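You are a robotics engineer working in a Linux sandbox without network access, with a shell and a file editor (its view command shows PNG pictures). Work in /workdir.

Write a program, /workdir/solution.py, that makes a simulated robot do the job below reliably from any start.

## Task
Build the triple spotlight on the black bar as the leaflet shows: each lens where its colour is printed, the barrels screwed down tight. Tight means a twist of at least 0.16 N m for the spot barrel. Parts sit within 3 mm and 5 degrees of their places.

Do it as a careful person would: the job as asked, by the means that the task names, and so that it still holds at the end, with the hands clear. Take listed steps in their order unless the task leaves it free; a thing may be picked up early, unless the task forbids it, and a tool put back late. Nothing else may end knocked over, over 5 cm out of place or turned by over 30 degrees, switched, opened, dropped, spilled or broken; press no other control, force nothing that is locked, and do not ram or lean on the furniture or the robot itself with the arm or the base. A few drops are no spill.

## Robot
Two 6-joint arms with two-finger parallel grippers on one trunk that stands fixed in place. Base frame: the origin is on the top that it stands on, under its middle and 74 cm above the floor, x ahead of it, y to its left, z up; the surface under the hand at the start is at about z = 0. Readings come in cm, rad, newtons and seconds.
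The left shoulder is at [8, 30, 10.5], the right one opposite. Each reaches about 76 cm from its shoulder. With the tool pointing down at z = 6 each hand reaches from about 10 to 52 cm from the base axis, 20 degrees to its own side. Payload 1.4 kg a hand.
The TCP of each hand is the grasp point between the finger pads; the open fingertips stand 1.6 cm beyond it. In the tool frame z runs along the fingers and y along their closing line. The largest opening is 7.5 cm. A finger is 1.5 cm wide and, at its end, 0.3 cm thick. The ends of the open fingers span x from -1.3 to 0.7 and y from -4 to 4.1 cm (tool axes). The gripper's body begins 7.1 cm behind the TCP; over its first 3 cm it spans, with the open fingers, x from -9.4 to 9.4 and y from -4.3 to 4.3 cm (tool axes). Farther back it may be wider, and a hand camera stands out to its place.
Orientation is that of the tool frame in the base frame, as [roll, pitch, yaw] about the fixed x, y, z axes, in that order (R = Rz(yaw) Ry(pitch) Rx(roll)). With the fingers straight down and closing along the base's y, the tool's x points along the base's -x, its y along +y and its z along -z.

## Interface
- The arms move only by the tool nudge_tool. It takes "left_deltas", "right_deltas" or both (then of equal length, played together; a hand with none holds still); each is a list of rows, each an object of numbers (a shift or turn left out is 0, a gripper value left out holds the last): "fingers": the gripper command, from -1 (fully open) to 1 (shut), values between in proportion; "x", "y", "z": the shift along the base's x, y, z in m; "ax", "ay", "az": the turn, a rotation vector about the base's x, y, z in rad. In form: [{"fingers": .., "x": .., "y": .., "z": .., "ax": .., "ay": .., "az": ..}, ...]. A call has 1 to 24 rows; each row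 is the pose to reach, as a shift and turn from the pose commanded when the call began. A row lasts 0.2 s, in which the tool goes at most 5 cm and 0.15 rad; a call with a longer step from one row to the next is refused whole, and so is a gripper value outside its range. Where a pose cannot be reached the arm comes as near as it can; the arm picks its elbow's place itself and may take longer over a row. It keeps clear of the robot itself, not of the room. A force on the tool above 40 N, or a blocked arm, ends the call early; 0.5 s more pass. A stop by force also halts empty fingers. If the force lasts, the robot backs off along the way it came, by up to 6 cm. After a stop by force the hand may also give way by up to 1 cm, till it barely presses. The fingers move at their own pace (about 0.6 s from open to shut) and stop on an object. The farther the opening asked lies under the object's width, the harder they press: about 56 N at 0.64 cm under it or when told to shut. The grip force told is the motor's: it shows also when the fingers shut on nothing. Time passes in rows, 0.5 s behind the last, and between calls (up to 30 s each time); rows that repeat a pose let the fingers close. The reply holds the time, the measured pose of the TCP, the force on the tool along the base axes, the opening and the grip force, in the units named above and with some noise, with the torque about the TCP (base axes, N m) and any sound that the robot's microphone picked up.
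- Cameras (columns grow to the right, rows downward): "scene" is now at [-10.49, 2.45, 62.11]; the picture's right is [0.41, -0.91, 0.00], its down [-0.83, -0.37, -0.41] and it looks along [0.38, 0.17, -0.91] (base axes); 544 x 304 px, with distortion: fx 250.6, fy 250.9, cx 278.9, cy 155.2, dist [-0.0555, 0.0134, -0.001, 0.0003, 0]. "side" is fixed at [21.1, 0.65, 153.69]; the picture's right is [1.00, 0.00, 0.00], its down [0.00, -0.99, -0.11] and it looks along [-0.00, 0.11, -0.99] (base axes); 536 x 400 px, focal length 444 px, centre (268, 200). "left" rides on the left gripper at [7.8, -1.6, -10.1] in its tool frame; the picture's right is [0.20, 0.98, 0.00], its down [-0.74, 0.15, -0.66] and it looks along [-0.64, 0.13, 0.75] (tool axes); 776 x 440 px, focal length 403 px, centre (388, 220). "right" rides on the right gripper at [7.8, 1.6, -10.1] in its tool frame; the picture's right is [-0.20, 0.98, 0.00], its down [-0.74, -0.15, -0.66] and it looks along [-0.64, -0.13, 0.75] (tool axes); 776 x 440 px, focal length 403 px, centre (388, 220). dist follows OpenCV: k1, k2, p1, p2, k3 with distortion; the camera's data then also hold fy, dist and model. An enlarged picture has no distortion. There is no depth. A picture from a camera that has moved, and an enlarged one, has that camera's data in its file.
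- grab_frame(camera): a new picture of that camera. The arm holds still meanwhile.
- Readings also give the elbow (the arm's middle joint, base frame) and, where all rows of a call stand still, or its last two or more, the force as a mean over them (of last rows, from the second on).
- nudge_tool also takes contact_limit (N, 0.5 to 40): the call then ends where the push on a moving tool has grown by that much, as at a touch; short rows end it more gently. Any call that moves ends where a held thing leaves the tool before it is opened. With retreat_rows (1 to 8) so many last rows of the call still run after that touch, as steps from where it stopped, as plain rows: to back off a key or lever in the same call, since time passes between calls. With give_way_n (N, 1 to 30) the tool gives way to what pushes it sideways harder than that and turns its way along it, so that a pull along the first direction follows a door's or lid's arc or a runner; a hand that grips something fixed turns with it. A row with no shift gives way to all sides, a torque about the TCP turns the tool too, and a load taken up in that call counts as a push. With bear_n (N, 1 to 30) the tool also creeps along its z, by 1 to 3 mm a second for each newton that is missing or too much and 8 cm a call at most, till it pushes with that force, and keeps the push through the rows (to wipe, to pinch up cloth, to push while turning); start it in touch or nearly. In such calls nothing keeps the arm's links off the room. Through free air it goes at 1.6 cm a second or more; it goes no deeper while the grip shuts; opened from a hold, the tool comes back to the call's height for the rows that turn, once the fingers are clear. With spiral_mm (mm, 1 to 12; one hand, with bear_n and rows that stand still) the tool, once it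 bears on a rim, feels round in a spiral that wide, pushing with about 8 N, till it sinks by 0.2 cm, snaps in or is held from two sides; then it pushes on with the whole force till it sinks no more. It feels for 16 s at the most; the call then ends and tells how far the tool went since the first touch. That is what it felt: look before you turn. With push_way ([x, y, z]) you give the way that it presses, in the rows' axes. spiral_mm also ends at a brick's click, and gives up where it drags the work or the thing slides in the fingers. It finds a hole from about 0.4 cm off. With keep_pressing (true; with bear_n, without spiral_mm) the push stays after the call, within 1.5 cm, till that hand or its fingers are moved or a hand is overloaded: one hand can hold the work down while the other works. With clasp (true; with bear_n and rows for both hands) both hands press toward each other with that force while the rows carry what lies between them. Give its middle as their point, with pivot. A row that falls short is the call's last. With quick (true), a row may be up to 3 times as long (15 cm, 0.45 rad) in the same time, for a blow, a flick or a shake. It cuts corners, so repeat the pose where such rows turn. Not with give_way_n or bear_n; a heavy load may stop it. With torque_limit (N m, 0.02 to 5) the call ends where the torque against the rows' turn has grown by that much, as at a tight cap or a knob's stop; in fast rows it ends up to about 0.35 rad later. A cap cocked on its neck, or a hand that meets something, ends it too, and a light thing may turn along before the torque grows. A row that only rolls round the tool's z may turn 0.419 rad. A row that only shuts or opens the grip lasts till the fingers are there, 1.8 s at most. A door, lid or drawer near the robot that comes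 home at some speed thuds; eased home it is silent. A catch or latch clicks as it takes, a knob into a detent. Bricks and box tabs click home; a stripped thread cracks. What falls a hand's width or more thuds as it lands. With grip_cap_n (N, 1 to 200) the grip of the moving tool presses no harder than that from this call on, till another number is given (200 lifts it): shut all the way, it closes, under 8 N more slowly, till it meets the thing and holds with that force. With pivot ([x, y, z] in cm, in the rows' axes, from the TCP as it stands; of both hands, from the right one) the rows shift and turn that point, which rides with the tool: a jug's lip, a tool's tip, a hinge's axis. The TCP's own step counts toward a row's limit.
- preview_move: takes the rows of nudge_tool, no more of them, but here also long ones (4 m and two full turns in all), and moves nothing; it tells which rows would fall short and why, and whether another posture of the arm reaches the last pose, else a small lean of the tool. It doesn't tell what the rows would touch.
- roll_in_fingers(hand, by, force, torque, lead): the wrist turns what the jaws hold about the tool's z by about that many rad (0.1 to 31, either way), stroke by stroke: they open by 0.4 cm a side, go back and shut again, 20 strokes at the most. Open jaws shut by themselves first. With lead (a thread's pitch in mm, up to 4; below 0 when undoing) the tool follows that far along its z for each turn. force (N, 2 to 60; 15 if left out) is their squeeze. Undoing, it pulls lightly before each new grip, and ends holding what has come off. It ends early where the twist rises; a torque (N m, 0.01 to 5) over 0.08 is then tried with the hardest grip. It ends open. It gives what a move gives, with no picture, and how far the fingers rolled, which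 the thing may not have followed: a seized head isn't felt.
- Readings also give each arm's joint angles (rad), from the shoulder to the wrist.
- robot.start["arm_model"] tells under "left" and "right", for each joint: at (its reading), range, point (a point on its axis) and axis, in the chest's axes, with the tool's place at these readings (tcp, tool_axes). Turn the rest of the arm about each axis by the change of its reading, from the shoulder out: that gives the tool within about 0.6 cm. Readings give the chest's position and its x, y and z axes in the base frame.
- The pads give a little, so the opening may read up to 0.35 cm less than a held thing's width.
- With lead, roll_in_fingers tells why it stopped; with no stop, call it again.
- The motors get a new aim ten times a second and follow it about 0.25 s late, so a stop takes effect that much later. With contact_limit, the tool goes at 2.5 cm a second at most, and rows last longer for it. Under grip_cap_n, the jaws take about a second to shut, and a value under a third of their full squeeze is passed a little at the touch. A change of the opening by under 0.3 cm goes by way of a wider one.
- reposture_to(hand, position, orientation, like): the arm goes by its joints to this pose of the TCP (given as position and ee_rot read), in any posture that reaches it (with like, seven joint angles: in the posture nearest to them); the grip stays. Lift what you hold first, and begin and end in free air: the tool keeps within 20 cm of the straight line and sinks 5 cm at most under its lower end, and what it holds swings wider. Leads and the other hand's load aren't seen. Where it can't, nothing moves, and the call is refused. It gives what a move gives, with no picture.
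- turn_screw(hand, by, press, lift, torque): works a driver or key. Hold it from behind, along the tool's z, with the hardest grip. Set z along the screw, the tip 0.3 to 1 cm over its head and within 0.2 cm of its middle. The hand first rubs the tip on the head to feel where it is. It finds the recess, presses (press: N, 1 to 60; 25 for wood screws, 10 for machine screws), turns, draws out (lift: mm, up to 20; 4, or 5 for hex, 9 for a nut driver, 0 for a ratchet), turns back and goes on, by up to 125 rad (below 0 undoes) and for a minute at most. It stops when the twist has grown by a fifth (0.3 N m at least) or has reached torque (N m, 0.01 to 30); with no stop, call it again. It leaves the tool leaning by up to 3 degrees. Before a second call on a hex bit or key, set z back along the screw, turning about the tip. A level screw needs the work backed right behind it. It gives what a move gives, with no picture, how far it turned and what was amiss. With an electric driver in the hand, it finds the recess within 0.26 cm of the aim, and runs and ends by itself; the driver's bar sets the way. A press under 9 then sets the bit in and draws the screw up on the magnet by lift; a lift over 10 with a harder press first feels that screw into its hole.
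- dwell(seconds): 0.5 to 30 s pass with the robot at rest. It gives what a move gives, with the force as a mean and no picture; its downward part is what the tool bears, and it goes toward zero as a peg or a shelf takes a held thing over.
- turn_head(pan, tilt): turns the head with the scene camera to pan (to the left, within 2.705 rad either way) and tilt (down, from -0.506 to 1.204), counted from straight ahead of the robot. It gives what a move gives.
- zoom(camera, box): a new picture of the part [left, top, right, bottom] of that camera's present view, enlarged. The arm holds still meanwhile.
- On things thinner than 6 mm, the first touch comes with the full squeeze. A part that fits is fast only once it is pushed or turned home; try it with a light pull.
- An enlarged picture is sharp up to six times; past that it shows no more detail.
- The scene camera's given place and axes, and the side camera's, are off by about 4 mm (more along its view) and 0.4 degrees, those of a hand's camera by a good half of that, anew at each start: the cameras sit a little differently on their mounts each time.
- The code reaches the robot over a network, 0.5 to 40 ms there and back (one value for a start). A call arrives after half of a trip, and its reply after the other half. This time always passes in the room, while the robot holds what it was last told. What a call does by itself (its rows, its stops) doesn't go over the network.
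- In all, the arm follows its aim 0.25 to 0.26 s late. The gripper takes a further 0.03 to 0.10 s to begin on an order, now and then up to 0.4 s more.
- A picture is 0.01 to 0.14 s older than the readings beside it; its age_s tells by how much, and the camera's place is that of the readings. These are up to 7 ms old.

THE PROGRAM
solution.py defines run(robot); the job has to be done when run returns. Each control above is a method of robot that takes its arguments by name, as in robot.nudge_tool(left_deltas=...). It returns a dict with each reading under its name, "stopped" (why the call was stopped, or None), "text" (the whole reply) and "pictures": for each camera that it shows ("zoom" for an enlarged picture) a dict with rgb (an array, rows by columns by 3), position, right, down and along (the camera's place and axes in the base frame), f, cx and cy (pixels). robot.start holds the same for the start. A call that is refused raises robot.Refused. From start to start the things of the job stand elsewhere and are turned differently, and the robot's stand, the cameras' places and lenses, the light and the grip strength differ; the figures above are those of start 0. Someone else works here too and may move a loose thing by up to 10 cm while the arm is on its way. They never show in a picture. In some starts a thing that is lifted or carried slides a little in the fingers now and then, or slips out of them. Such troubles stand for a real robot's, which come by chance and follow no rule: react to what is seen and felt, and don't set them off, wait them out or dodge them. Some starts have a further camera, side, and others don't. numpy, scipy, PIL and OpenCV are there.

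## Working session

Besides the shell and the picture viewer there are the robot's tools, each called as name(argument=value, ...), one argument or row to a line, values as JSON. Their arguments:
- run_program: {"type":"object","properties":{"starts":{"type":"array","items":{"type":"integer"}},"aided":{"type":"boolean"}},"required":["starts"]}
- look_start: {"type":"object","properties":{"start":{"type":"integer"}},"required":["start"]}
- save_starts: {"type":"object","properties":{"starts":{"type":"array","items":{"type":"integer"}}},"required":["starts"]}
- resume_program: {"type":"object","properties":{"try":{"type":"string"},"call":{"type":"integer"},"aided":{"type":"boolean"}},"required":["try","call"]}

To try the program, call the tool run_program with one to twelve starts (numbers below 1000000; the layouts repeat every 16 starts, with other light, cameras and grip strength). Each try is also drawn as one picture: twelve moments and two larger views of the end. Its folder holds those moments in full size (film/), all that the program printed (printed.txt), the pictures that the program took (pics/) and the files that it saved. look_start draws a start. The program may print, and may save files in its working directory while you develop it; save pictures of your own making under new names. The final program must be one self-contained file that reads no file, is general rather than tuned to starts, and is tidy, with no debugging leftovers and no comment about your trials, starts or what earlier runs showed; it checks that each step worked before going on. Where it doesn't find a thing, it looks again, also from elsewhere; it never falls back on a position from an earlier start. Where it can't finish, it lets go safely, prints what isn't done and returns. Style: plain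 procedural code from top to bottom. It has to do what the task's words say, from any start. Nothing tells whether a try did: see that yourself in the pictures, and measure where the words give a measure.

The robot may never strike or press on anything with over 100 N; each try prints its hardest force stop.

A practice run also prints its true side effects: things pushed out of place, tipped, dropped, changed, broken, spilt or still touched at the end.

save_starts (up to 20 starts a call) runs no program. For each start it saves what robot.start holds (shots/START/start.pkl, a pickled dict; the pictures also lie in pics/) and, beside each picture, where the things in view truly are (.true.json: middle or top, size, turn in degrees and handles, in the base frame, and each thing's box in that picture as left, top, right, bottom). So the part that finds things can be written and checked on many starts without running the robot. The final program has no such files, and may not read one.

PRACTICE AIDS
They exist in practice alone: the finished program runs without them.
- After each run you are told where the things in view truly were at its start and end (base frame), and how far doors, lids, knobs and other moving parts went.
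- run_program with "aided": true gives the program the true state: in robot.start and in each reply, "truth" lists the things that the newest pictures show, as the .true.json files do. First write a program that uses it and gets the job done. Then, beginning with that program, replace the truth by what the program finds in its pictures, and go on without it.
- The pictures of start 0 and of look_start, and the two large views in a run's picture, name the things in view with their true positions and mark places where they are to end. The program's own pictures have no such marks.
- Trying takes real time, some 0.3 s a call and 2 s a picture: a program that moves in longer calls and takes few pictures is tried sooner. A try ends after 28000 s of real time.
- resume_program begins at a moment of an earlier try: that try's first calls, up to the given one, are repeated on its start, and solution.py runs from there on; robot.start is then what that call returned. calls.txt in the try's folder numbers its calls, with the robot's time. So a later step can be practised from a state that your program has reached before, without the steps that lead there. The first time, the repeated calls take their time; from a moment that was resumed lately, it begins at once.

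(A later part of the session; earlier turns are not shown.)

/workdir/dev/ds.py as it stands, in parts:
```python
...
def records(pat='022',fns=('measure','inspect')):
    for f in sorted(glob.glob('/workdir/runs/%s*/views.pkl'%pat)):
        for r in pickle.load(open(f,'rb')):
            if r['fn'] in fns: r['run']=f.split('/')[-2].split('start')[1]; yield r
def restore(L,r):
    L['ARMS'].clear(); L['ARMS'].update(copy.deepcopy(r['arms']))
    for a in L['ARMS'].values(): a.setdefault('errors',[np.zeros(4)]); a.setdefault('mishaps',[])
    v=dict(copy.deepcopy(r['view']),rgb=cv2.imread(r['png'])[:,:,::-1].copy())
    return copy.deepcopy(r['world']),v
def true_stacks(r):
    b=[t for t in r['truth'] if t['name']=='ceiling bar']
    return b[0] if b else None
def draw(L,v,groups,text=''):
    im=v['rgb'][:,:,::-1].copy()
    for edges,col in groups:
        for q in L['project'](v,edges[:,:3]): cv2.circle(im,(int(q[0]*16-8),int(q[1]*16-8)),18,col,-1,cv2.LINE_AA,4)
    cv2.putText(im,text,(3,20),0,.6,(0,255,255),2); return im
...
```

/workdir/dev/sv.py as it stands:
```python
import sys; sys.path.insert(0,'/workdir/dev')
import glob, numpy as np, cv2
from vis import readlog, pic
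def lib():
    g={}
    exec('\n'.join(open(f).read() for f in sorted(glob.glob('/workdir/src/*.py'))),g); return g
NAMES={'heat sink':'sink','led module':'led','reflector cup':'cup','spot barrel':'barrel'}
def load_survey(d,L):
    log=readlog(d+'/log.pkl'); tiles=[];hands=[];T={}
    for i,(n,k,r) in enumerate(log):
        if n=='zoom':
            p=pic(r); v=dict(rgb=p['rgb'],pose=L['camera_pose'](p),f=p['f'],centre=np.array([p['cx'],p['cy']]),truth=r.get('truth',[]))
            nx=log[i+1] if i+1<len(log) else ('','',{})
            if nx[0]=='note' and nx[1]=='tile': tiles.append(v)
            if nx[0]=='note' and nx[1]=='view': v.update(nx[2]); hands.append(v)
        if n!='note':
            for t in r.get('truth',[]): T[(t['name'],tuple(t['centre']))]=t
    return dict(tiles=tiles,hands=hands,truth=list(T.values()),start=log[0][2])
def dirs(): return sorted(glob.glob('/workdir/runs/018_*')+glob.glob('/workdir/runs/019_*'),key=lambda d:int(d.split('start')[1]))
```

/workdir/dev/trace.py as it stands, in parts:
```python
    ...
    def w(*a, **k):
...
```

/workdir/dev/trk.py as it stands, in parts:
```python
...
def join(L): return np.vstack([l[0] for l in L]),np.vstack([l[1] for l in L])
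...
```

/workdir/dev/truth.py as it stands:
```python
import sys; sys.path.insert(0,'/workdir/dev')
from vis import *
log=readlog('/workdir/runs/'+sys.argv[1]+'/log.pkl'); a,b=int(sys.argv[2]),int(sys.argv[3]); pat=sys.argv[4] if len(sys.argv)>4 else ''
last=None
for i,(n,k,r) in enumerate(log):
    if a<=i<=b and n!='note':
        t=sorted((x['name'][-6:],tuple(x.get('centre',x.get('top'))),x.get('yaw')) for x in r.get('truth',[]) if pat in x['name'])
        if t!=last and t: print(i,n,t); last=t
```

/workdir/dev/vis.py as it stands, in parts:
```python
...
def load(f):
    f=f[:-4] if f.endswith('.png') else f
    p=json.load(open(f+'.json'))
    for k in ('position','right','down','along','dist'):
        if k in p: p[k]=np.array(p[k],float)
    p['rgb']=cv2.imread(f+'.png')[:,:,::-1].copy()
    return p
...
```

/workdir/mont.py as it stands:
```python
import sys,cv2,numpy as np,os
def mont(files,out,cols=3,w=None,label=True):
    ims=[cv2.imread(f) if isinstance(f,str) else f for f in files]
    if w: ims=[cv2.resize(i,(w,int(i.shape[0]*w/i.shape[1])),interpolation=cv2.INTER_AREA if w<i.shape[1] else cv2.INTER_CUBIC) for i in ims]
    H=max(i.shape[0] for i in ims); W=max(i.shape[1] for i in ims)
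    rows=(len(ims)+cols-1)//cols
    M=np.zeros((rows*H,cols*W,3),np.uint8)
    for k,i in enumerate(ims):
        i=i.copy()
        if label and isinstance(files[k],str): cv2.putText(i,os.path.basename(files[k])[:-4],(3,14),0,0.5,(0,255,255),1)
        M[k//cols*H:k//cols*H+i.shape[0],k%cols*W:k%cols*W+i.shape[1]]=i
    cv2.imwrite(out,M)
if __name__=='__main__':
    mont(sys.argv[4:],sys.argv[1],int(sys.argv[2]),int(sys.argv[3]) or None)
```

```bash
cd /workdir/runs/022_start59; python3 ../../dev/truth.py 022_start59 566 602 amber | head; ls o05[6-9]* o06* | head -20; python3 ../../mont.py /tmp/m.png 2 620 o0569.jpg o0602.jpg o0635.jpg o0668.jpg
```

```text
566 zoom [('r lens', (0.9, -19.5, 0.6), 1.0)]
o0561.jpg
o0565.jpg
o0566.jpg
o0569.jpg
o0598.jpg
o0602.jpg
o0631.jpg
o0635.jpg
o0664.jpg
o0668.jpg
o0697.jpg
```

View /tmp/m.png

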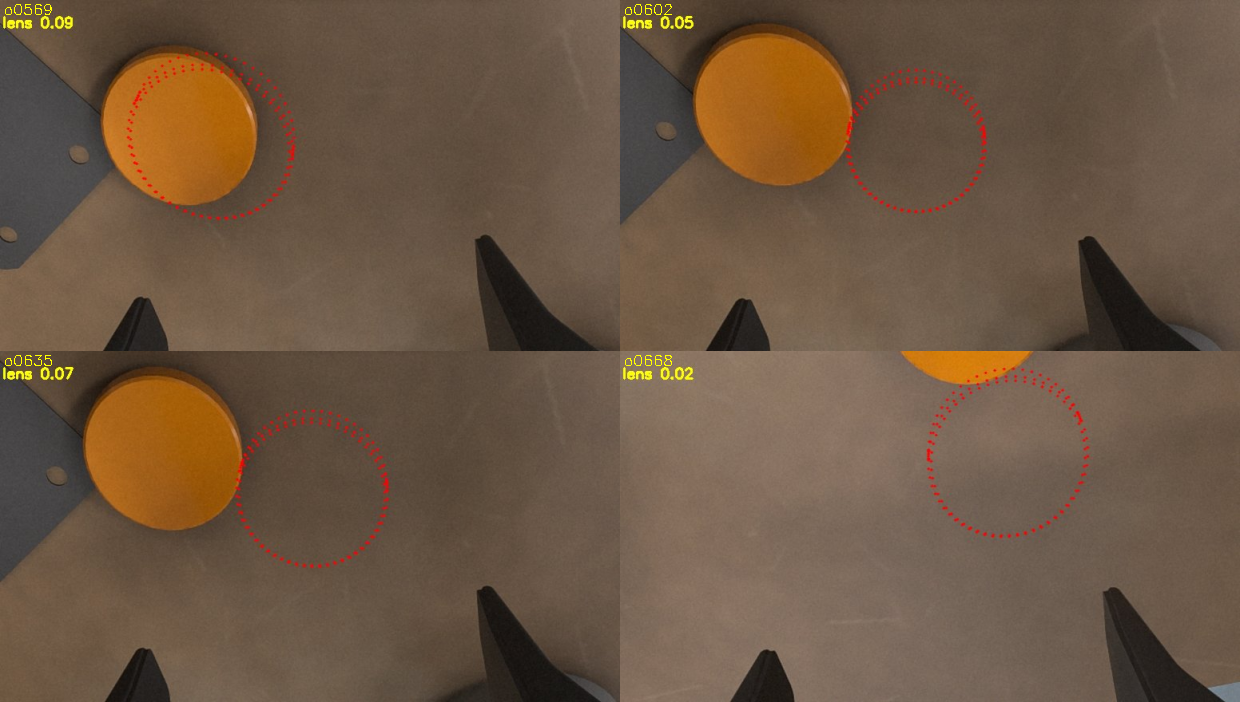

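```bash
cd /workdir; cat > dev/s1.py <<'E'
import re,glob,sys,numpy as np
np.set_printoptions(precision=1,suppress=True,linewidth=200)
rows=[]
for f in sorted(glob.glob('/workdir/runs/%s_*/trace.txt'%sys.argv[1])):
    cur=None
    for l in open(f):
        if re.search(r' approach (left|right)',l): cur=dict(run=f.split('/')[-2][-2:],head=l.strip()[:110],s=[]); rows.append(cur)
        elif ' mount ' in l or 'screw_down' in l or 'set_down' in l or 'withdraw' in l: cur=None
        elif cur is not None and 'sight_part' in l and '!!' not in l:
            m=re.search(r'(\d+) +sight_part (\w+) \[(.*?)\] change \[(.*?)\] bias \[(.*?)\]',l)
            cur['s'].append((int(m[1]),m[2]=='True',float(m[3].split()[-1]),np.array(m[4].split(),float),np.array(m[5].split(),float)))
bad=0;E=[]
for r in rows:
    s=[x for x in r['s'] if x[1]]
    if len(s)<3: continue
    d=s[0][4]-s[-1][4]; E.append(np.r_[s[0][2],np.hypot(*d[:2]),d[3],np.hypot(*s[1][3][:2]),s[1][3][2]])
    if np.hypot(*d[:2])>2.5 or min(x[2] for x in s)<0.7: print(r['run'],r['head'][15:90],[x[2] for x in s],d)
E=np.array(E); print(len(E)); 
for q in (50,90,97,100): print(q,np.percentile(np.abs(E),q,axis=0))
print(np.percentile(E[:,0],[1,5,10,25]))
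E
python3 dev/s1.py 024; ls runs/024*/views.pkl | wc -l
```

```text
66 eft ('lens', 'blue') at [42.1 10.5] seat 2 spot None cost 1.5 tilt 0.2 head [0.86, 0.7, 1.0, 0.96, 0.96] [ 2.5 -2.3  0.  -1.2]
70 ight ('lens', 'amber') at [ 16.4 -21.4] seat 2 spot None cost 1.0 tilt -0.2 [0.75, 0.99, 0.98] [ 7.4  0.3  0.  -2.4]
71 ight ('lens', 'white') at [ 36.8 -38.6] seat 1 spot None cost 1.3 tilt -0.2 [0.66, 0.61, 0.65, 0.65, 0.69, 0.71] [ 0.3  0.   0.  -7.4]
72 ft ('sink', None) at [30.2 24.3] seat 1 spot None cost 1.1 tilt -0.2 head 0 [0.71, 0.93, 0.92, 0.94] [ 1.8 -2.   0.   3.4]
73 ft ('sink', None) at [22.   7.7] seat 2 spot None cost 0.1 tilt 0 head 4.71 [0.89, 0.9, 0.99] [ 1.5  2.8 -0.  -1.1]
74 ight ('cup', None) at [45.6 -3.8] seat 0 spot None cost 1.1 tilt -0.2 head  [0.56, 0.68, 0.69, 0.7, 0.68, 0.69] [-2.8 -0.3 -0.1 -7.3]
74 ight ('lens', 'white') at [ 16.3 -16.8] seat 1 spot None cost 0.2 tilt 0 he [0.69, 0.92, 0.95] [ 5.6  3.4  0.1 -1.8]
76 eft ('sink', None) at [55.9 38.2] seat 0 spot [38. 44.  0.] cost 5.6 tilt - [0.71, 0.59, 0.57, 0.66, 0.6] [-0.1  0.9  0.  -3.5]
195
50 [0.9 0.4 0.7 1.9 0. ]
90 [1.  1.6 2.1 4.1 0. ]
97 [1.  2.5 3.6 8.4 0. ]
100 [ 1.   7.4  7.4 13.7  0. ]
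[0.7 0.8 0.8 0.8]
12
```

```bash
cd /workdir; for s in 71 74 76 70; do grep -n "sight_part" runs/024_start$s/trace.txt | awk -F'[][]' '{n=split($2,a," "); if (a[n]<0.76) print}' | cut -d: -f2 | cut -c1-130 | sed "s/^/$s/"; done
```

```text
71 111   sight_part True [sink 0.74,sink 0.74] change [ 5.3 -1.4  0.  -0.  -0.  -0.5] bias [-0.8  4.5  2.8  1.6]
71 174   sight_part False [led 0.00,led 0.01] change [-0.  0.  0.  0. -0. -0.] bias [-0.9  6.   2.7 -2.7]
71 474   sight_part True [lens 0.63,lens 0.66] change [-3.5 12.7  0.   0.   0.  -0.3] bias [ 5.1  0.  -0.6 -9. ]
71 476   sight_part True [lens 0.59,lens 0.61] change [-0.1 -8.3  0.   0.   0.  -0. ] bias [ 5.6  1.  -0.6 -2.3]
71 478   sight_part True [lens 0.67,lens 0.65] change [ 1.9 -4.4  0.   0.   0.   0. ] bias [ 5.4  0.8 -0.6  0.8]
71 480   sight_part True [lens 0.64,lens 0.65] change [ 0.2 -0.4  0.  -0.   0.   0. ] bias [ 5.3  0.6 -0.6 -0. ]
71 482   sight_part True [lens 0.69,lens 0.69] change [ 0.2  1.1 -0.  -0.  -0.   0. ] bias [ 5.1  0.3 -0.6 -1.3]
71 484   sight_part True [lens 0.71,lens 0.71] change [-0.1  0.1 -0.  -0.  -0.   0. ] bias [ 4.8  0.  -0.6 -1.6]
711029   sight_part False [barrel 0.13,barrel 0.12] change [-0. -0.  0.  0.  0.  0.] bias [ 0.1  6.2  1.9 -5.7]
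711350   sight_part False [barrel 0.02,barrel 0.02] change [0. 0. 0. 0. 0. 0.] bias [-1.2 -3.2 -0.5  0. ]
711381   sight_part False [barrel 0.00,barrel 0.00] change [0. 0. 0. 0. 0. 0.] bias [-1.2 -3.2 -0.5  0. ]
711412   sight_part False [barrel 0.02,barrel 0.02] change [0. 0. 0. 0. 0. 0.] bias [-1.2 -3.2 -0.5  0. ]
711444   sight_part False [barrel 0.01,barrel 0.01] change [0. 0. 0. 0. 0. 0.] bias [-1.2 -3.2 -0.5  0. ]
711476   sight_part False [barrel 0.01,barrel 0.01] change [0. 0. 0. 0. 0. 0.] bias [-1.2 -3.2 -0.5  0. ]
74  77   sight_part False [sink 0.03,sink 0.03] change [-0.  0.  0.  0.  0. -0.] bias [ 0.3  3.4 -0.5 -4. ]
74 434   sight_part True [cup 0.53,cup 0.56] change [  8.1 -15.8   0.   -0.   -0.  -10.6] bias [-9.   1.9  2.8 -9.2]
74 436   sight_part True [cup 0.69,cup 0.68] change [-9.2 10.2  0.   0.   0.  -0. ] bias [-7.   1.7  2.8  0.5]
74 438   sight_part True [cup 0.71,cup 0.69] change [-2.3  2.5 -0.   0.   0.  -0. ] bias [-6.6  1.9  2.9 -0.8]
74 440   sight_part True [cup 0.69,cup 0.70] change [ 0.1 -0.   0.  -0.  -0.  -0. ] bias [-6.4  2.1  2.9 -1.6]
74 442   sight_part True [cup 0.68,cup 0.68] change [-0.2  0.3  0.   0.  -0.  -0. ] bias [-6.4  2.2  2.9 -1.3]
74 444   sight_part True [cup 0.67,cup 0.69] change [-0.1 -0.2  0.  -0.   0.   0. ] bias [-6.2  2.2  2.9 -1.9]
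74 490   sight_part True [lens 0.70,lens 0.69] change [-10.2   0.4   0.    0.   -0.   -0.3] bias [ 5.2  4.   3.1 -3.6]
76  94   sight_part True [sink 0.64,sink 0.57] change [-5.  -5.4  0.   0.  -0.  -9.9] bias [-2.9 -4.3  0.2  4.7]
76 135   sight_part True [sink 0.71,sink 0.71] change [ 1.8 -1.8 -0.  -0.   0.  -0.6] bias [ 0.8 -2.5 -0.   1.9]
76 137   sight_part True [sink 0.61,sink 0.59] change [ 2.2  1.1  0.   0.  -0.  -0.3] bias [ 1.  -3.2 -0.   6.3]
76 139   sight_part True [sink 0.75,sink 0.57] change [-0.4 -0.1 -0.   0.   0.   0.2] bias [ 1.  -3.  -0.   5.5]
76 141   sight_part True [sink 0.77,sink 0.66] change [-0.3  0.5 -0.  -0.  -0.   0. ] bias [ 0.9 -3.2 -0.   5.4]
76 143   sight_part True [sink 0.66,sink 0.60] change [ 0.1 -0.1 -0.   0.  -0.  -0.2] bias [ 0.9 -3.4 -0.   5.4]
70 391   sight_part True [lens 0.76,lens 0.75] change [-4.8 10.8  0.   0.   0.  -0.1] bias [ 8.8 -1.4 -0.2 -4.7]
70 394   sight_part True [lens 0.76,lens 0.75] change [-0.2 -0.9  0.   0.   0.   0.3] bias [ 9.2 -1.1 -0.2 -3. ]
```

```bash
cd /workdir/runs; python3 ../mont.py /tmp/m.png 3 520 024_start71/o0474.jpg 024_start71/o0476.jpg 024_start71/o0484.jpg 024_start74/o0434.jpg 024_start74/o0436.jpg 024_start74/o0444.jpg 024_start76/o0135.jpg 024_start76/o0143.jpg 024_start70/o0391.jpg 024_start74/o0490.jpg 024_start76/o0094.jpg 024_start71/o0111.jpg
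```

```text
(no output)
```

View /tmp/m.png

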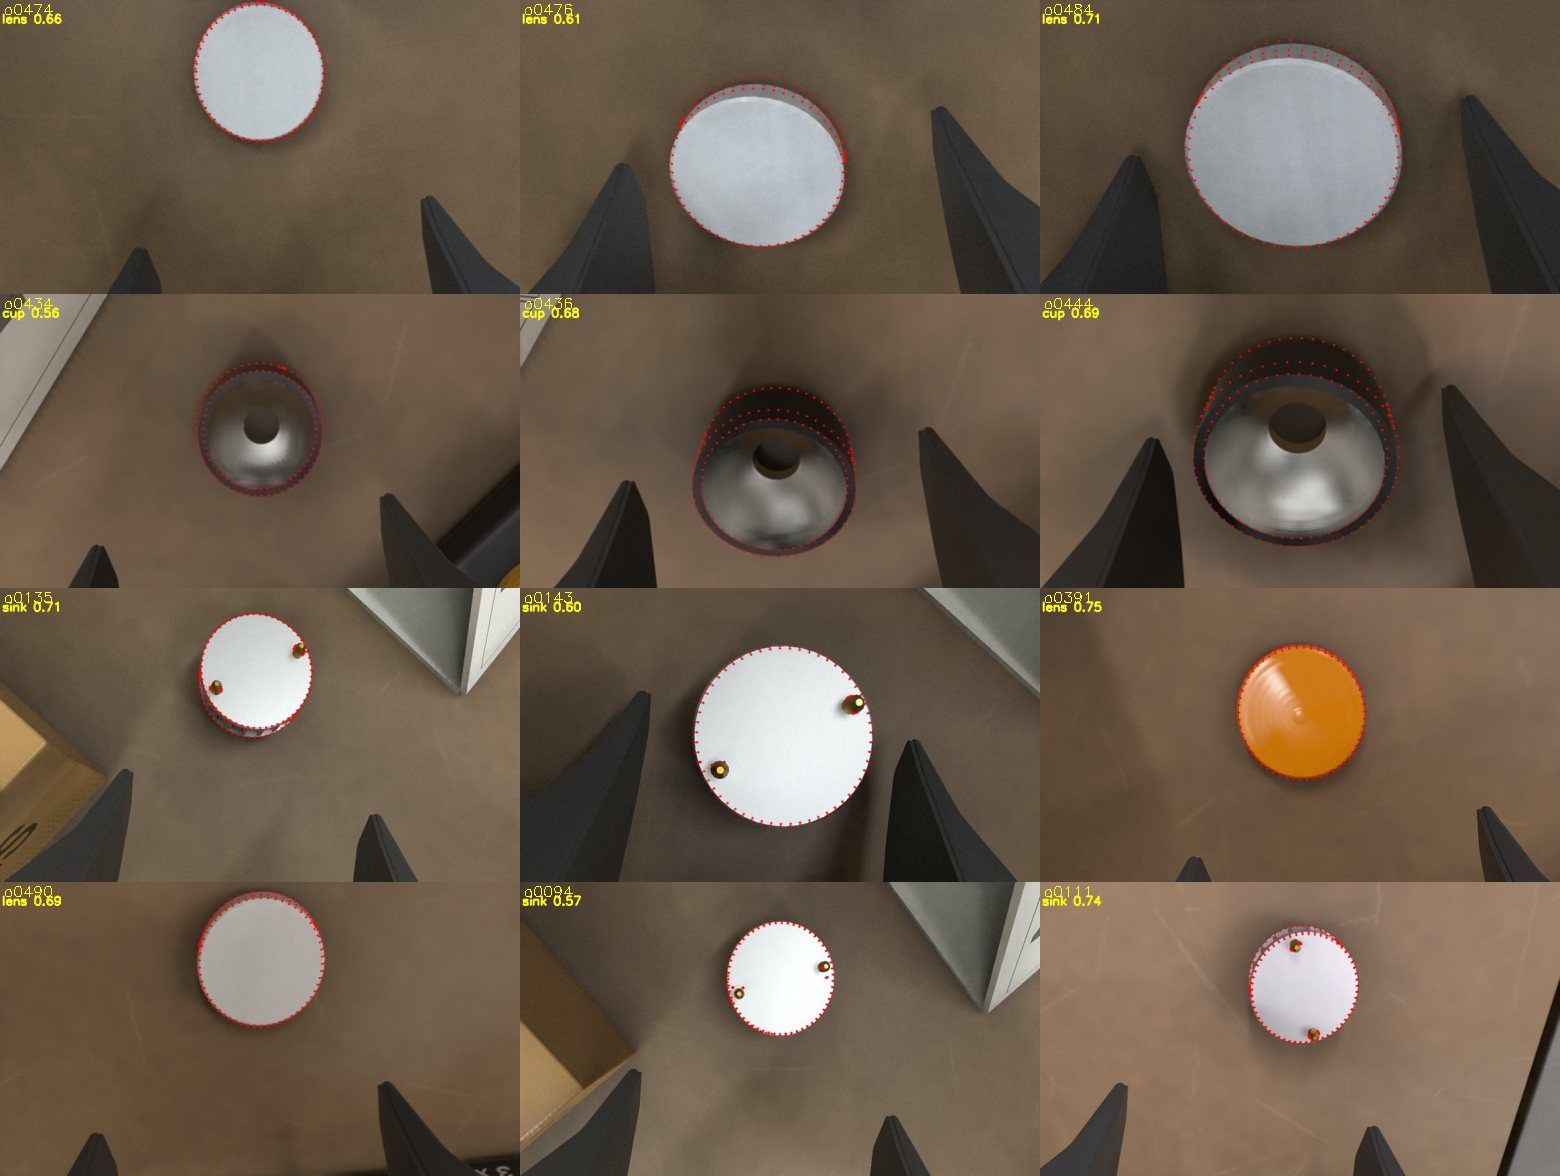

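```bash
cd /workdir/dev; cat > bench.py <<'E'
"""bench.py tag lib(old|new) kinds [step] [NAME=value ...]: replays pick+mount picture sequences through the estimator."""
import sys,os; sys.path.insert(0,'/workdir/dev')
os.environ['OMP_NUM_THREADS']=os.environ['OPENBLAS_NUM_THREADS']='1'
from ds import *
import time,multiprocessing as mp
tag,which,kinds=sys.argv[1:4]; step=int(sys.argv[4]) if len(sys.argv)>4 else 1
L={}; exec('\n'.join(open(f).read() for f in sorted(glob.glob('/workdir/%s/*.py'%('dev/src_025' if which=='old' else 'src')))),L)
for a in sys.argv[5:]: exec(a,L)
L['print']=lambda *a:None
S=[]
for r in records(os.environ.get('PAT','024'),('sight_part','measure','inspect')):
    if r['fn']=='sight_part' and r['caller']=='approach': S.append([r])
    elif r['caller']!='look' and S: S[-1].append(r)
S=[s for s in S if len(s)>2 and (kinds=='all' or s[0]['args']['thing']['kind'] in kinds.split(','))]
S=S[::step] if 'ONLY' not in os.environ else [s for s in S if any(s[0]['run']==o.split(':')[0] and s[0]['n']<=int(o.split(':')[1])<=s[-1]['n'] for o in os.environ['ONLY'].split())]
NM={'sink':'heat sink','led':'led module','cup':'reflector cup','lens':'lens','barrel':'spot barrel'}
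def truth_rel(r,kind,seat,w,P):
    b=true_stacks(r); ts=[t for t in r['truth'] if t['name'].endswith(NM[kind])]
    if not b or not ts: return None
    yaw=np.radians(b['yaw']); yaw+=np.pi*np.round((L['yaw_of'](w['bar'])-yaw)/np.pi)
    c=np.array(b['centre'][:2])+L['SEATS'][seat]*np.array([np.cos(yaw),np.sin(yaw)])
    on=[t['centre'][:2] for t in r['truth'] if t['name'] in('heat sink','led module') and not t['name'].endswith(NM[kind]) and np.hypot(*(t['centre'][:2]-c))<0.4]
    c=np.mean([c]+on,0)
    t=min(ts,key=lambda t:np.linalg.norm(np.array(t['centre'])-P[:3,3]))
    if np.linalg.norm(np.array(t['centre'])-P[:3,3])>6: return None
    d=L['turn']([0,0,-yaw])@np.r_[t['centre'][:2]-c,t['centre'][2]-L['PARTS'][kind]['seat']]
    return d,t['tilt'],np.radians(t['yaw'])-yaw
def one(s):
    out=[]; w,_=restore(L,s[0]); h=s[0]['hand']; A=L['ARMS'][h]; thing=copy.deepcopy(s[0]['args']['thing']); kind=thing['kind']
    confs=[]; f0=L['fit_edges']
    for r in s:
        A['read'],A['width']=r['arms'][h]['read'],r['arms'][h]['width']
        v=dict(copy.deepcopy(r['view']),rgb=cv2.imread(r['png'])[:,:,::-1].copy())
        L['hand_view']=lambda *a:L['aim_view'](v,h)
        o=dict(run=r['run'],n=r['n'],kind=kind,fn=r['fn'],ok=True); t0=time.time(); out.append(o)
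        try:
            if r['fn']=='sight_part':
                o['stage']=st={2.5:0,0.8:1,0.4:2}[r['args']['reach']] if 'reach' in r['args'] else {'approach':0}.get(r['caller'],min(len(out)-1,2))
                if which=='old': o['ok']=L['sight_part'](None,h,thing,*[(2.5,(2,0.06,1)),(0.8,(1,0.02,0.1)),(0.4,(1,0.01,0.05))][st])
                else: o['ok']=L['sight_part'](None,h,thing,L['PICKING'][st])
                o['pos']=thing['pose'][:3,3].copy(); rel=L['inverse'](L['tool_now'](h))@thing['pose']; P=thing['pose']
                o['conf']=L['confirmed_share'](L['aim_view'](v,h),L['alone'](kind),P) if 'confirmed_share' in L else None
            else:
                if not A['held']: A['held']=dict(r['arms'][h]['held'] or r['args']['thing'],pose=rel)
                seat=r['args']['seat']; H=L['extent'](kind)[1]/2
                if r['fn']=='measure':
                    o['stage']=st={1.2:0,0.45:1,0.2:2}[r['args']['doubt'][0]]
                    off=L['measure'](None,w,h,seat,[L['FAR'],L['NEAR'],L['CLOSE']][st]); P=L['tool_now'](h)@A['held']['pose']; last=P
                else:
                    o['stage']=3; w['stacks'][seat].append(kind); th=dict(A['held'],pose=last); A['held']=None; got=[]
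                    ln=L['lean_of']; L['lean_of']=lambda M:(got.append(M),ln(M))[1]; n=len(w['loose'])
                    try: L['inspect'](None,w,h,seat,th)
                    finally: L['lean_of']=ln
                    o['ok']=len(w['loose'])==n; off=got[-1]; P=L['seat_pose'](w,kind,seat,th['end_yaw'])@off if o['ok'] else w['loose'][-1]['pose']
                T=L['inverse'](w['bar']@L['pose']((L['SEATS'][seat],0,L['PARTS'][kind]['seat'])))@P
                tr=truth_rel(r,kind,seat,w,P@L['pose']((0,0,H)))
                if tr: o.update(err=L['carry'](T,(0,0,H))-tr[0],lean=np.degrees(L['lean_of'](T))-tr[1],yaw=np.degrees(L['wrapped'](L['yaw_of'](T)-tr[2],np.pi)),z=tr[0][2]-H)
        except L['Setback'] as e: o['ok']=False; o['why']=str(e)
        o['bias']=np.r_[np.degrees(A['slant']),A['rise']*10]; o['t']=time.time()-t0
        if 'DRAW' in os.environ:
            L['aim_view'](v,h); g=[(L['visible_edges'](v,L['alone'](kind),P),(0,0,255))]
            if r['fn']!='sight_part': g.append((L['visible_edges'](v,L['assembly'](w),w['bar'],[(kind,P)]),(0,255,0)))
            cv2.imwrite('/tmp/b_%s_%d.jpg'%(r['run'],r['n']),draw(L,v,g,'%s %d'%(r['run'],r['n'])))
    return out
t0=time.time()
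with mp.Pool(2) as p: R=p.map(one,S,1)
pickle.dump(R,open('/tmp/bench_%s.pkl'%tag,'wb')); print(tag,len(R),'sequences %.0fs'%(time.time()-t0))
os.system('python3 /workdir/dev/bshow.py %s'%tag)
E
cat > bshow.py <<'E'
import pickle,sys,numpy as np
np.set_printoptions(precision=1,suppress=True,linewidth=200)
R=pickle.load(open('/tmp/bench_%s.pkl'%sys.argv[1],'rb')); verbose=len(sys.argv)>2
if verbose and sys.argv[2]=='all':
    for s in R:
        for o in s: print(o['run'],o['n'],o['kind'],o['fn'][:5],o['stage'],o['ok'],o.get('why',''),'bias',o['bias'],*(('err',o['err']*10,'lean %.1f z %.1f'%(o['lean'],o['z'])) if 'err' in o else ()))
    sys.exit()
pc=lambda x:np.percentile(x,(50,90,100)) if len(x) else ''
for kind in ('sink','led','cup','lens','barrel'):
    Q=[s for s in R if s[0]['kind']==kind]
    if not Q: continue
    P=[[o for o in s if o['fn']=='sight_part' and o['ok']] for s in Q]; P=[p for p in P if len(p)>2]
    d=lambda k:([np.hypot(*(p[k]['bias']-p[-1]['bias'])[:2]) for p in P],[10*np.hypot(*(p[k]['pos']-p[-1]['pos'])[:2]) for p in P])
    M=[o for s in Q for o in s if 'err' in o and o['fn']=='measure' and o['stage']==2]; I=[o for s in Q for o in s if 'err' in o and o['fn']=='inspect']
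    F=[o for s in Q for o in s if 'err' in o and o['fn']=='measure' and o['stage']<2]
    xy=lambda M:pc([10*np.hypot(*o['err'][:2]) for o in M]); z=lambda M:pc([abs(10*o['err'][2]) for o in M])
    print('%-6s'%kind,'pick0',*map(pc,d(0)),'pick1',*map(pc,d(1)),'| far',xy(F),'| close xy',xy(M),'z',z(M),'lean',pc([abs(o['lean']) for o in M]),*(('yaw',pc([abs(o['yaw']) for o in M])) if kind in('sink','led') else ()),'| insp',xy(I),z(I))
print('failed',[(o['run'],o['n'],o['fn'][:3]) for s in R for o in s if not o['ok']])
print('bad',[(o['run'],o['n'],round(10*np.linalg.norm(o['err']),1)) for s in R for o in s if 'err' in o and np.linalg.norm(o['err'])>(0.25 if o['stage']>1 else 0.4)])
print('time',{f:round(np.mean([o['t'] for s in R for o in s if o['fn']==f] or [0]),2) for f in ('sight_part','measure','inspect')})
E
rm -rf src_025; cp -r ../src src_025; timeout 570 python3 bench.py old old all 1
```

```text
sink   pick0 [1.1 2.3 8.8] [ 2.6  5.6 22.8] pick1 [0.2 1.2 2.4] [0.5 1.4 4.8] | far [0.7 1.3 1.9] | close xy [0.6 1.3 2.1] z [0.6 1.3 3.6] lean [0.7 1.7 3.4] yaw [0.5 1.1 2. ] | insp [0.6 1.3 1.8] [0.4 1.1 1.8]
led    pick0 [0.3 0.6 0.9] [ 2.   4.2 12.8] pick1 [0.1 0.2 0.3] [0.4 0.8 1.3] | far [0.8 1.5 1.9] | close xy [0.6 1.  1.4] z [0.5 1.1 1.7] lean [0.5 0.8 1.8] yaw [0.2 0.8 1.6] | insp [0.5 0.9 1.4] [0.4 1.  2.1]
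cup    pick0 [0.5 0.9 2.9] [ 2.1  4.4 17.3] pick1 [0.1 0.2 0.9] [0.4 1.2 3.5] | far [1.2 2.3 2.8] | close xy [0.8 1.7 2.5] z [0.9 1.9 2.9] lean [0.5 1.2 2.1] | insp [0.9 1.6 2.6] [0.9 2.2 2.9]
lens   pick0 [0.4 1.  7.4] [ 2.   6.6 16.6] pick1 [0.1 0.3 3.2] [0.3 0.8 7. ] | far [1.1 2.5 3.5] | close xy [0.9 1.7 2.9] z [0.8 1.8 3.3] lean [0.6 1.6 3.2] | insp [0.9 1.6 3.3] [1.1 1.8 2. ]
barrel pick0 [0.3 0.5 1.1] [1.8 3.3 4.3] pick1 [0.1 0.2 0.4] [0.4 1.1 1.6] | far [1.4 3.5 5.3] | close xy [1.  2.8 6.5] z [0.8 2.2 4.5] lean [0.4 1.1 5.2] | insp  
failed [('66', 441, 'ins'), ('71', 930, 'mea')]
bad [('64', 641, np.float64(2.6)), ('64', 643, np.float64(2.8)), ('64', 668, np.float64(3.0)), ('64', 672, np.float64(2.9)), ('64', 675, np.float64(3.0)), ('64', 698, np.float64(2.8)), ('64', 700, np.float64(3.3)), ('64', 702, np.float64(3.8)), ('64', 709, np.float64(4.2)), ('64', 837, np.float64(3.0)), ('64', 839, np.float64(2.9)), ('64', 841, np.float64(3.5)), ('64', 843, np.float64(4.6)), ('64', 845, np.float64(4.4)), ('64', 847, np.float64(3.4)), ('64', 849, np.float64(2.6)), ('64', 851, np.float64(3.0)), ('64', 853, np.float64(3.8)), ('66', 337, np.float64(4.2)), ('66', 493, np.float64(5.1)), ('66', 495, np.float64(4.3)), ('66', 497, np.float64(4.9)), ('66', 585, np.float64(5.3)), ('68', 431, np.float64(2.5)), ('68', 442, np.float64(2.6)), ('68', 446, np.float64(2.8)), ('68', 551, np.float64(3.5)), ('68', 553, np.float64(3.4)), ('68', 557, np.float64(2.8)), ('70', 330, np.float64(3.2)), ('70', 340, np.float64(3.2)), ('70', 565, np.float64(5.0)), ('71', 120, np.float64(4.4)), ('71', 496, np.float64(2.6)), ('71', 500, np.float64(2.6)), ('71', 507, np.float64(3.3)), ('71', 698, np.float64(4.1)), ('71', 706, np.float64(2.6)), ('71', 817, np.float64(3.9)), ('71', 819, np.float64(5.5)),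 ('71', 821, np.float64(2.9)), ('71', 823, np.float64(3.9)), ('71', 826, np.float64(3.0)), ('71', 830, np.float64(2.5)), ('71', 832, np.float64(4.8)), ('71', 834, np.float64(2.7)), ('71', 837, np.float64(4.4)), ('71', 841, np.float64(4.8)), ('71', 843, np.float64(4.3)), ('71', 845, np.float64(5.4)), ('71', 898, np.float64(5.1)), ('71', 903, np.float64(4.5)), ('71', 905, np.float64(3.2)), ('71', 907, np.float64(2.7)), ('71', 909, np.float64(3.7)), ('71', 911, np.float64(6.0)), ('71', 913, np.float64(5.2)), ('71', 915, np.float64(5.0)), ('71', 917, np.float64(4.8)), ('71', 919, np.float64(3.2)), ('71', 922, np.float64(3.8)), ('71', 924, np.float64(3.2)), ('71', 926, np.float64(3.6)), ('71', 928, np.float64(4.9)), ('71', 1125, np.float64(6.3)), ('71', 1127, np.float64(3.9)), ('71', 1129, np.float64(4.2)), ('71', 1131, np.float64(2.5)), ('72', 175, np.float64(3.6)), ('72', 366, np.float64(3.3)), ('72', 368, np.float64(2.6)), ('72', 490, np.float64(3.0)), ('72', 492, np.float64(2.9)), ('72', 510, np.float64(4.4)), ('73', 309, np.float64(2.8)), ('73', 315, np.float64(3.3)), ('73', 320, np.float64(2.5)), ('73', 324, np.float64(3.1)), ('73', 647, np.float64(2.9)), ('73', 655, np.float64(2.5)), ('73', 665, np.float64(2.5)), ('73', 682, np.float64(6.5)), ('73', 684, np.float64(3.5)), ('74', 343, np.float64(2.6)), ('74', 345, np.float64(3.1)), ('74', 349, np.float64(2.6)), ('74', 570, np.float64(5.1)), ('74', 572, np.float64(4.5)), ('74', 574, np.float64(6.6)), ('75', 146, np.float64(2.6)), ('76', 323, np.float64(2.9)), ('76', 470, np.float64(2.6)), ('76', 476, np.float64(2.9)), ('77', 416, np.float64(3.3)), ('77', 435, np.float64(2.7)), ('77', 561, np.float64(2.9)), ('77', 563, np.float64(2.6)), ('78', 728, np.float64(2.5))]
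time {'sight_part': np.float64(0.14), 'measure': np.float64(0.5), 'inspect': np.float64(0.78)}
old 196 sequences 447s
```

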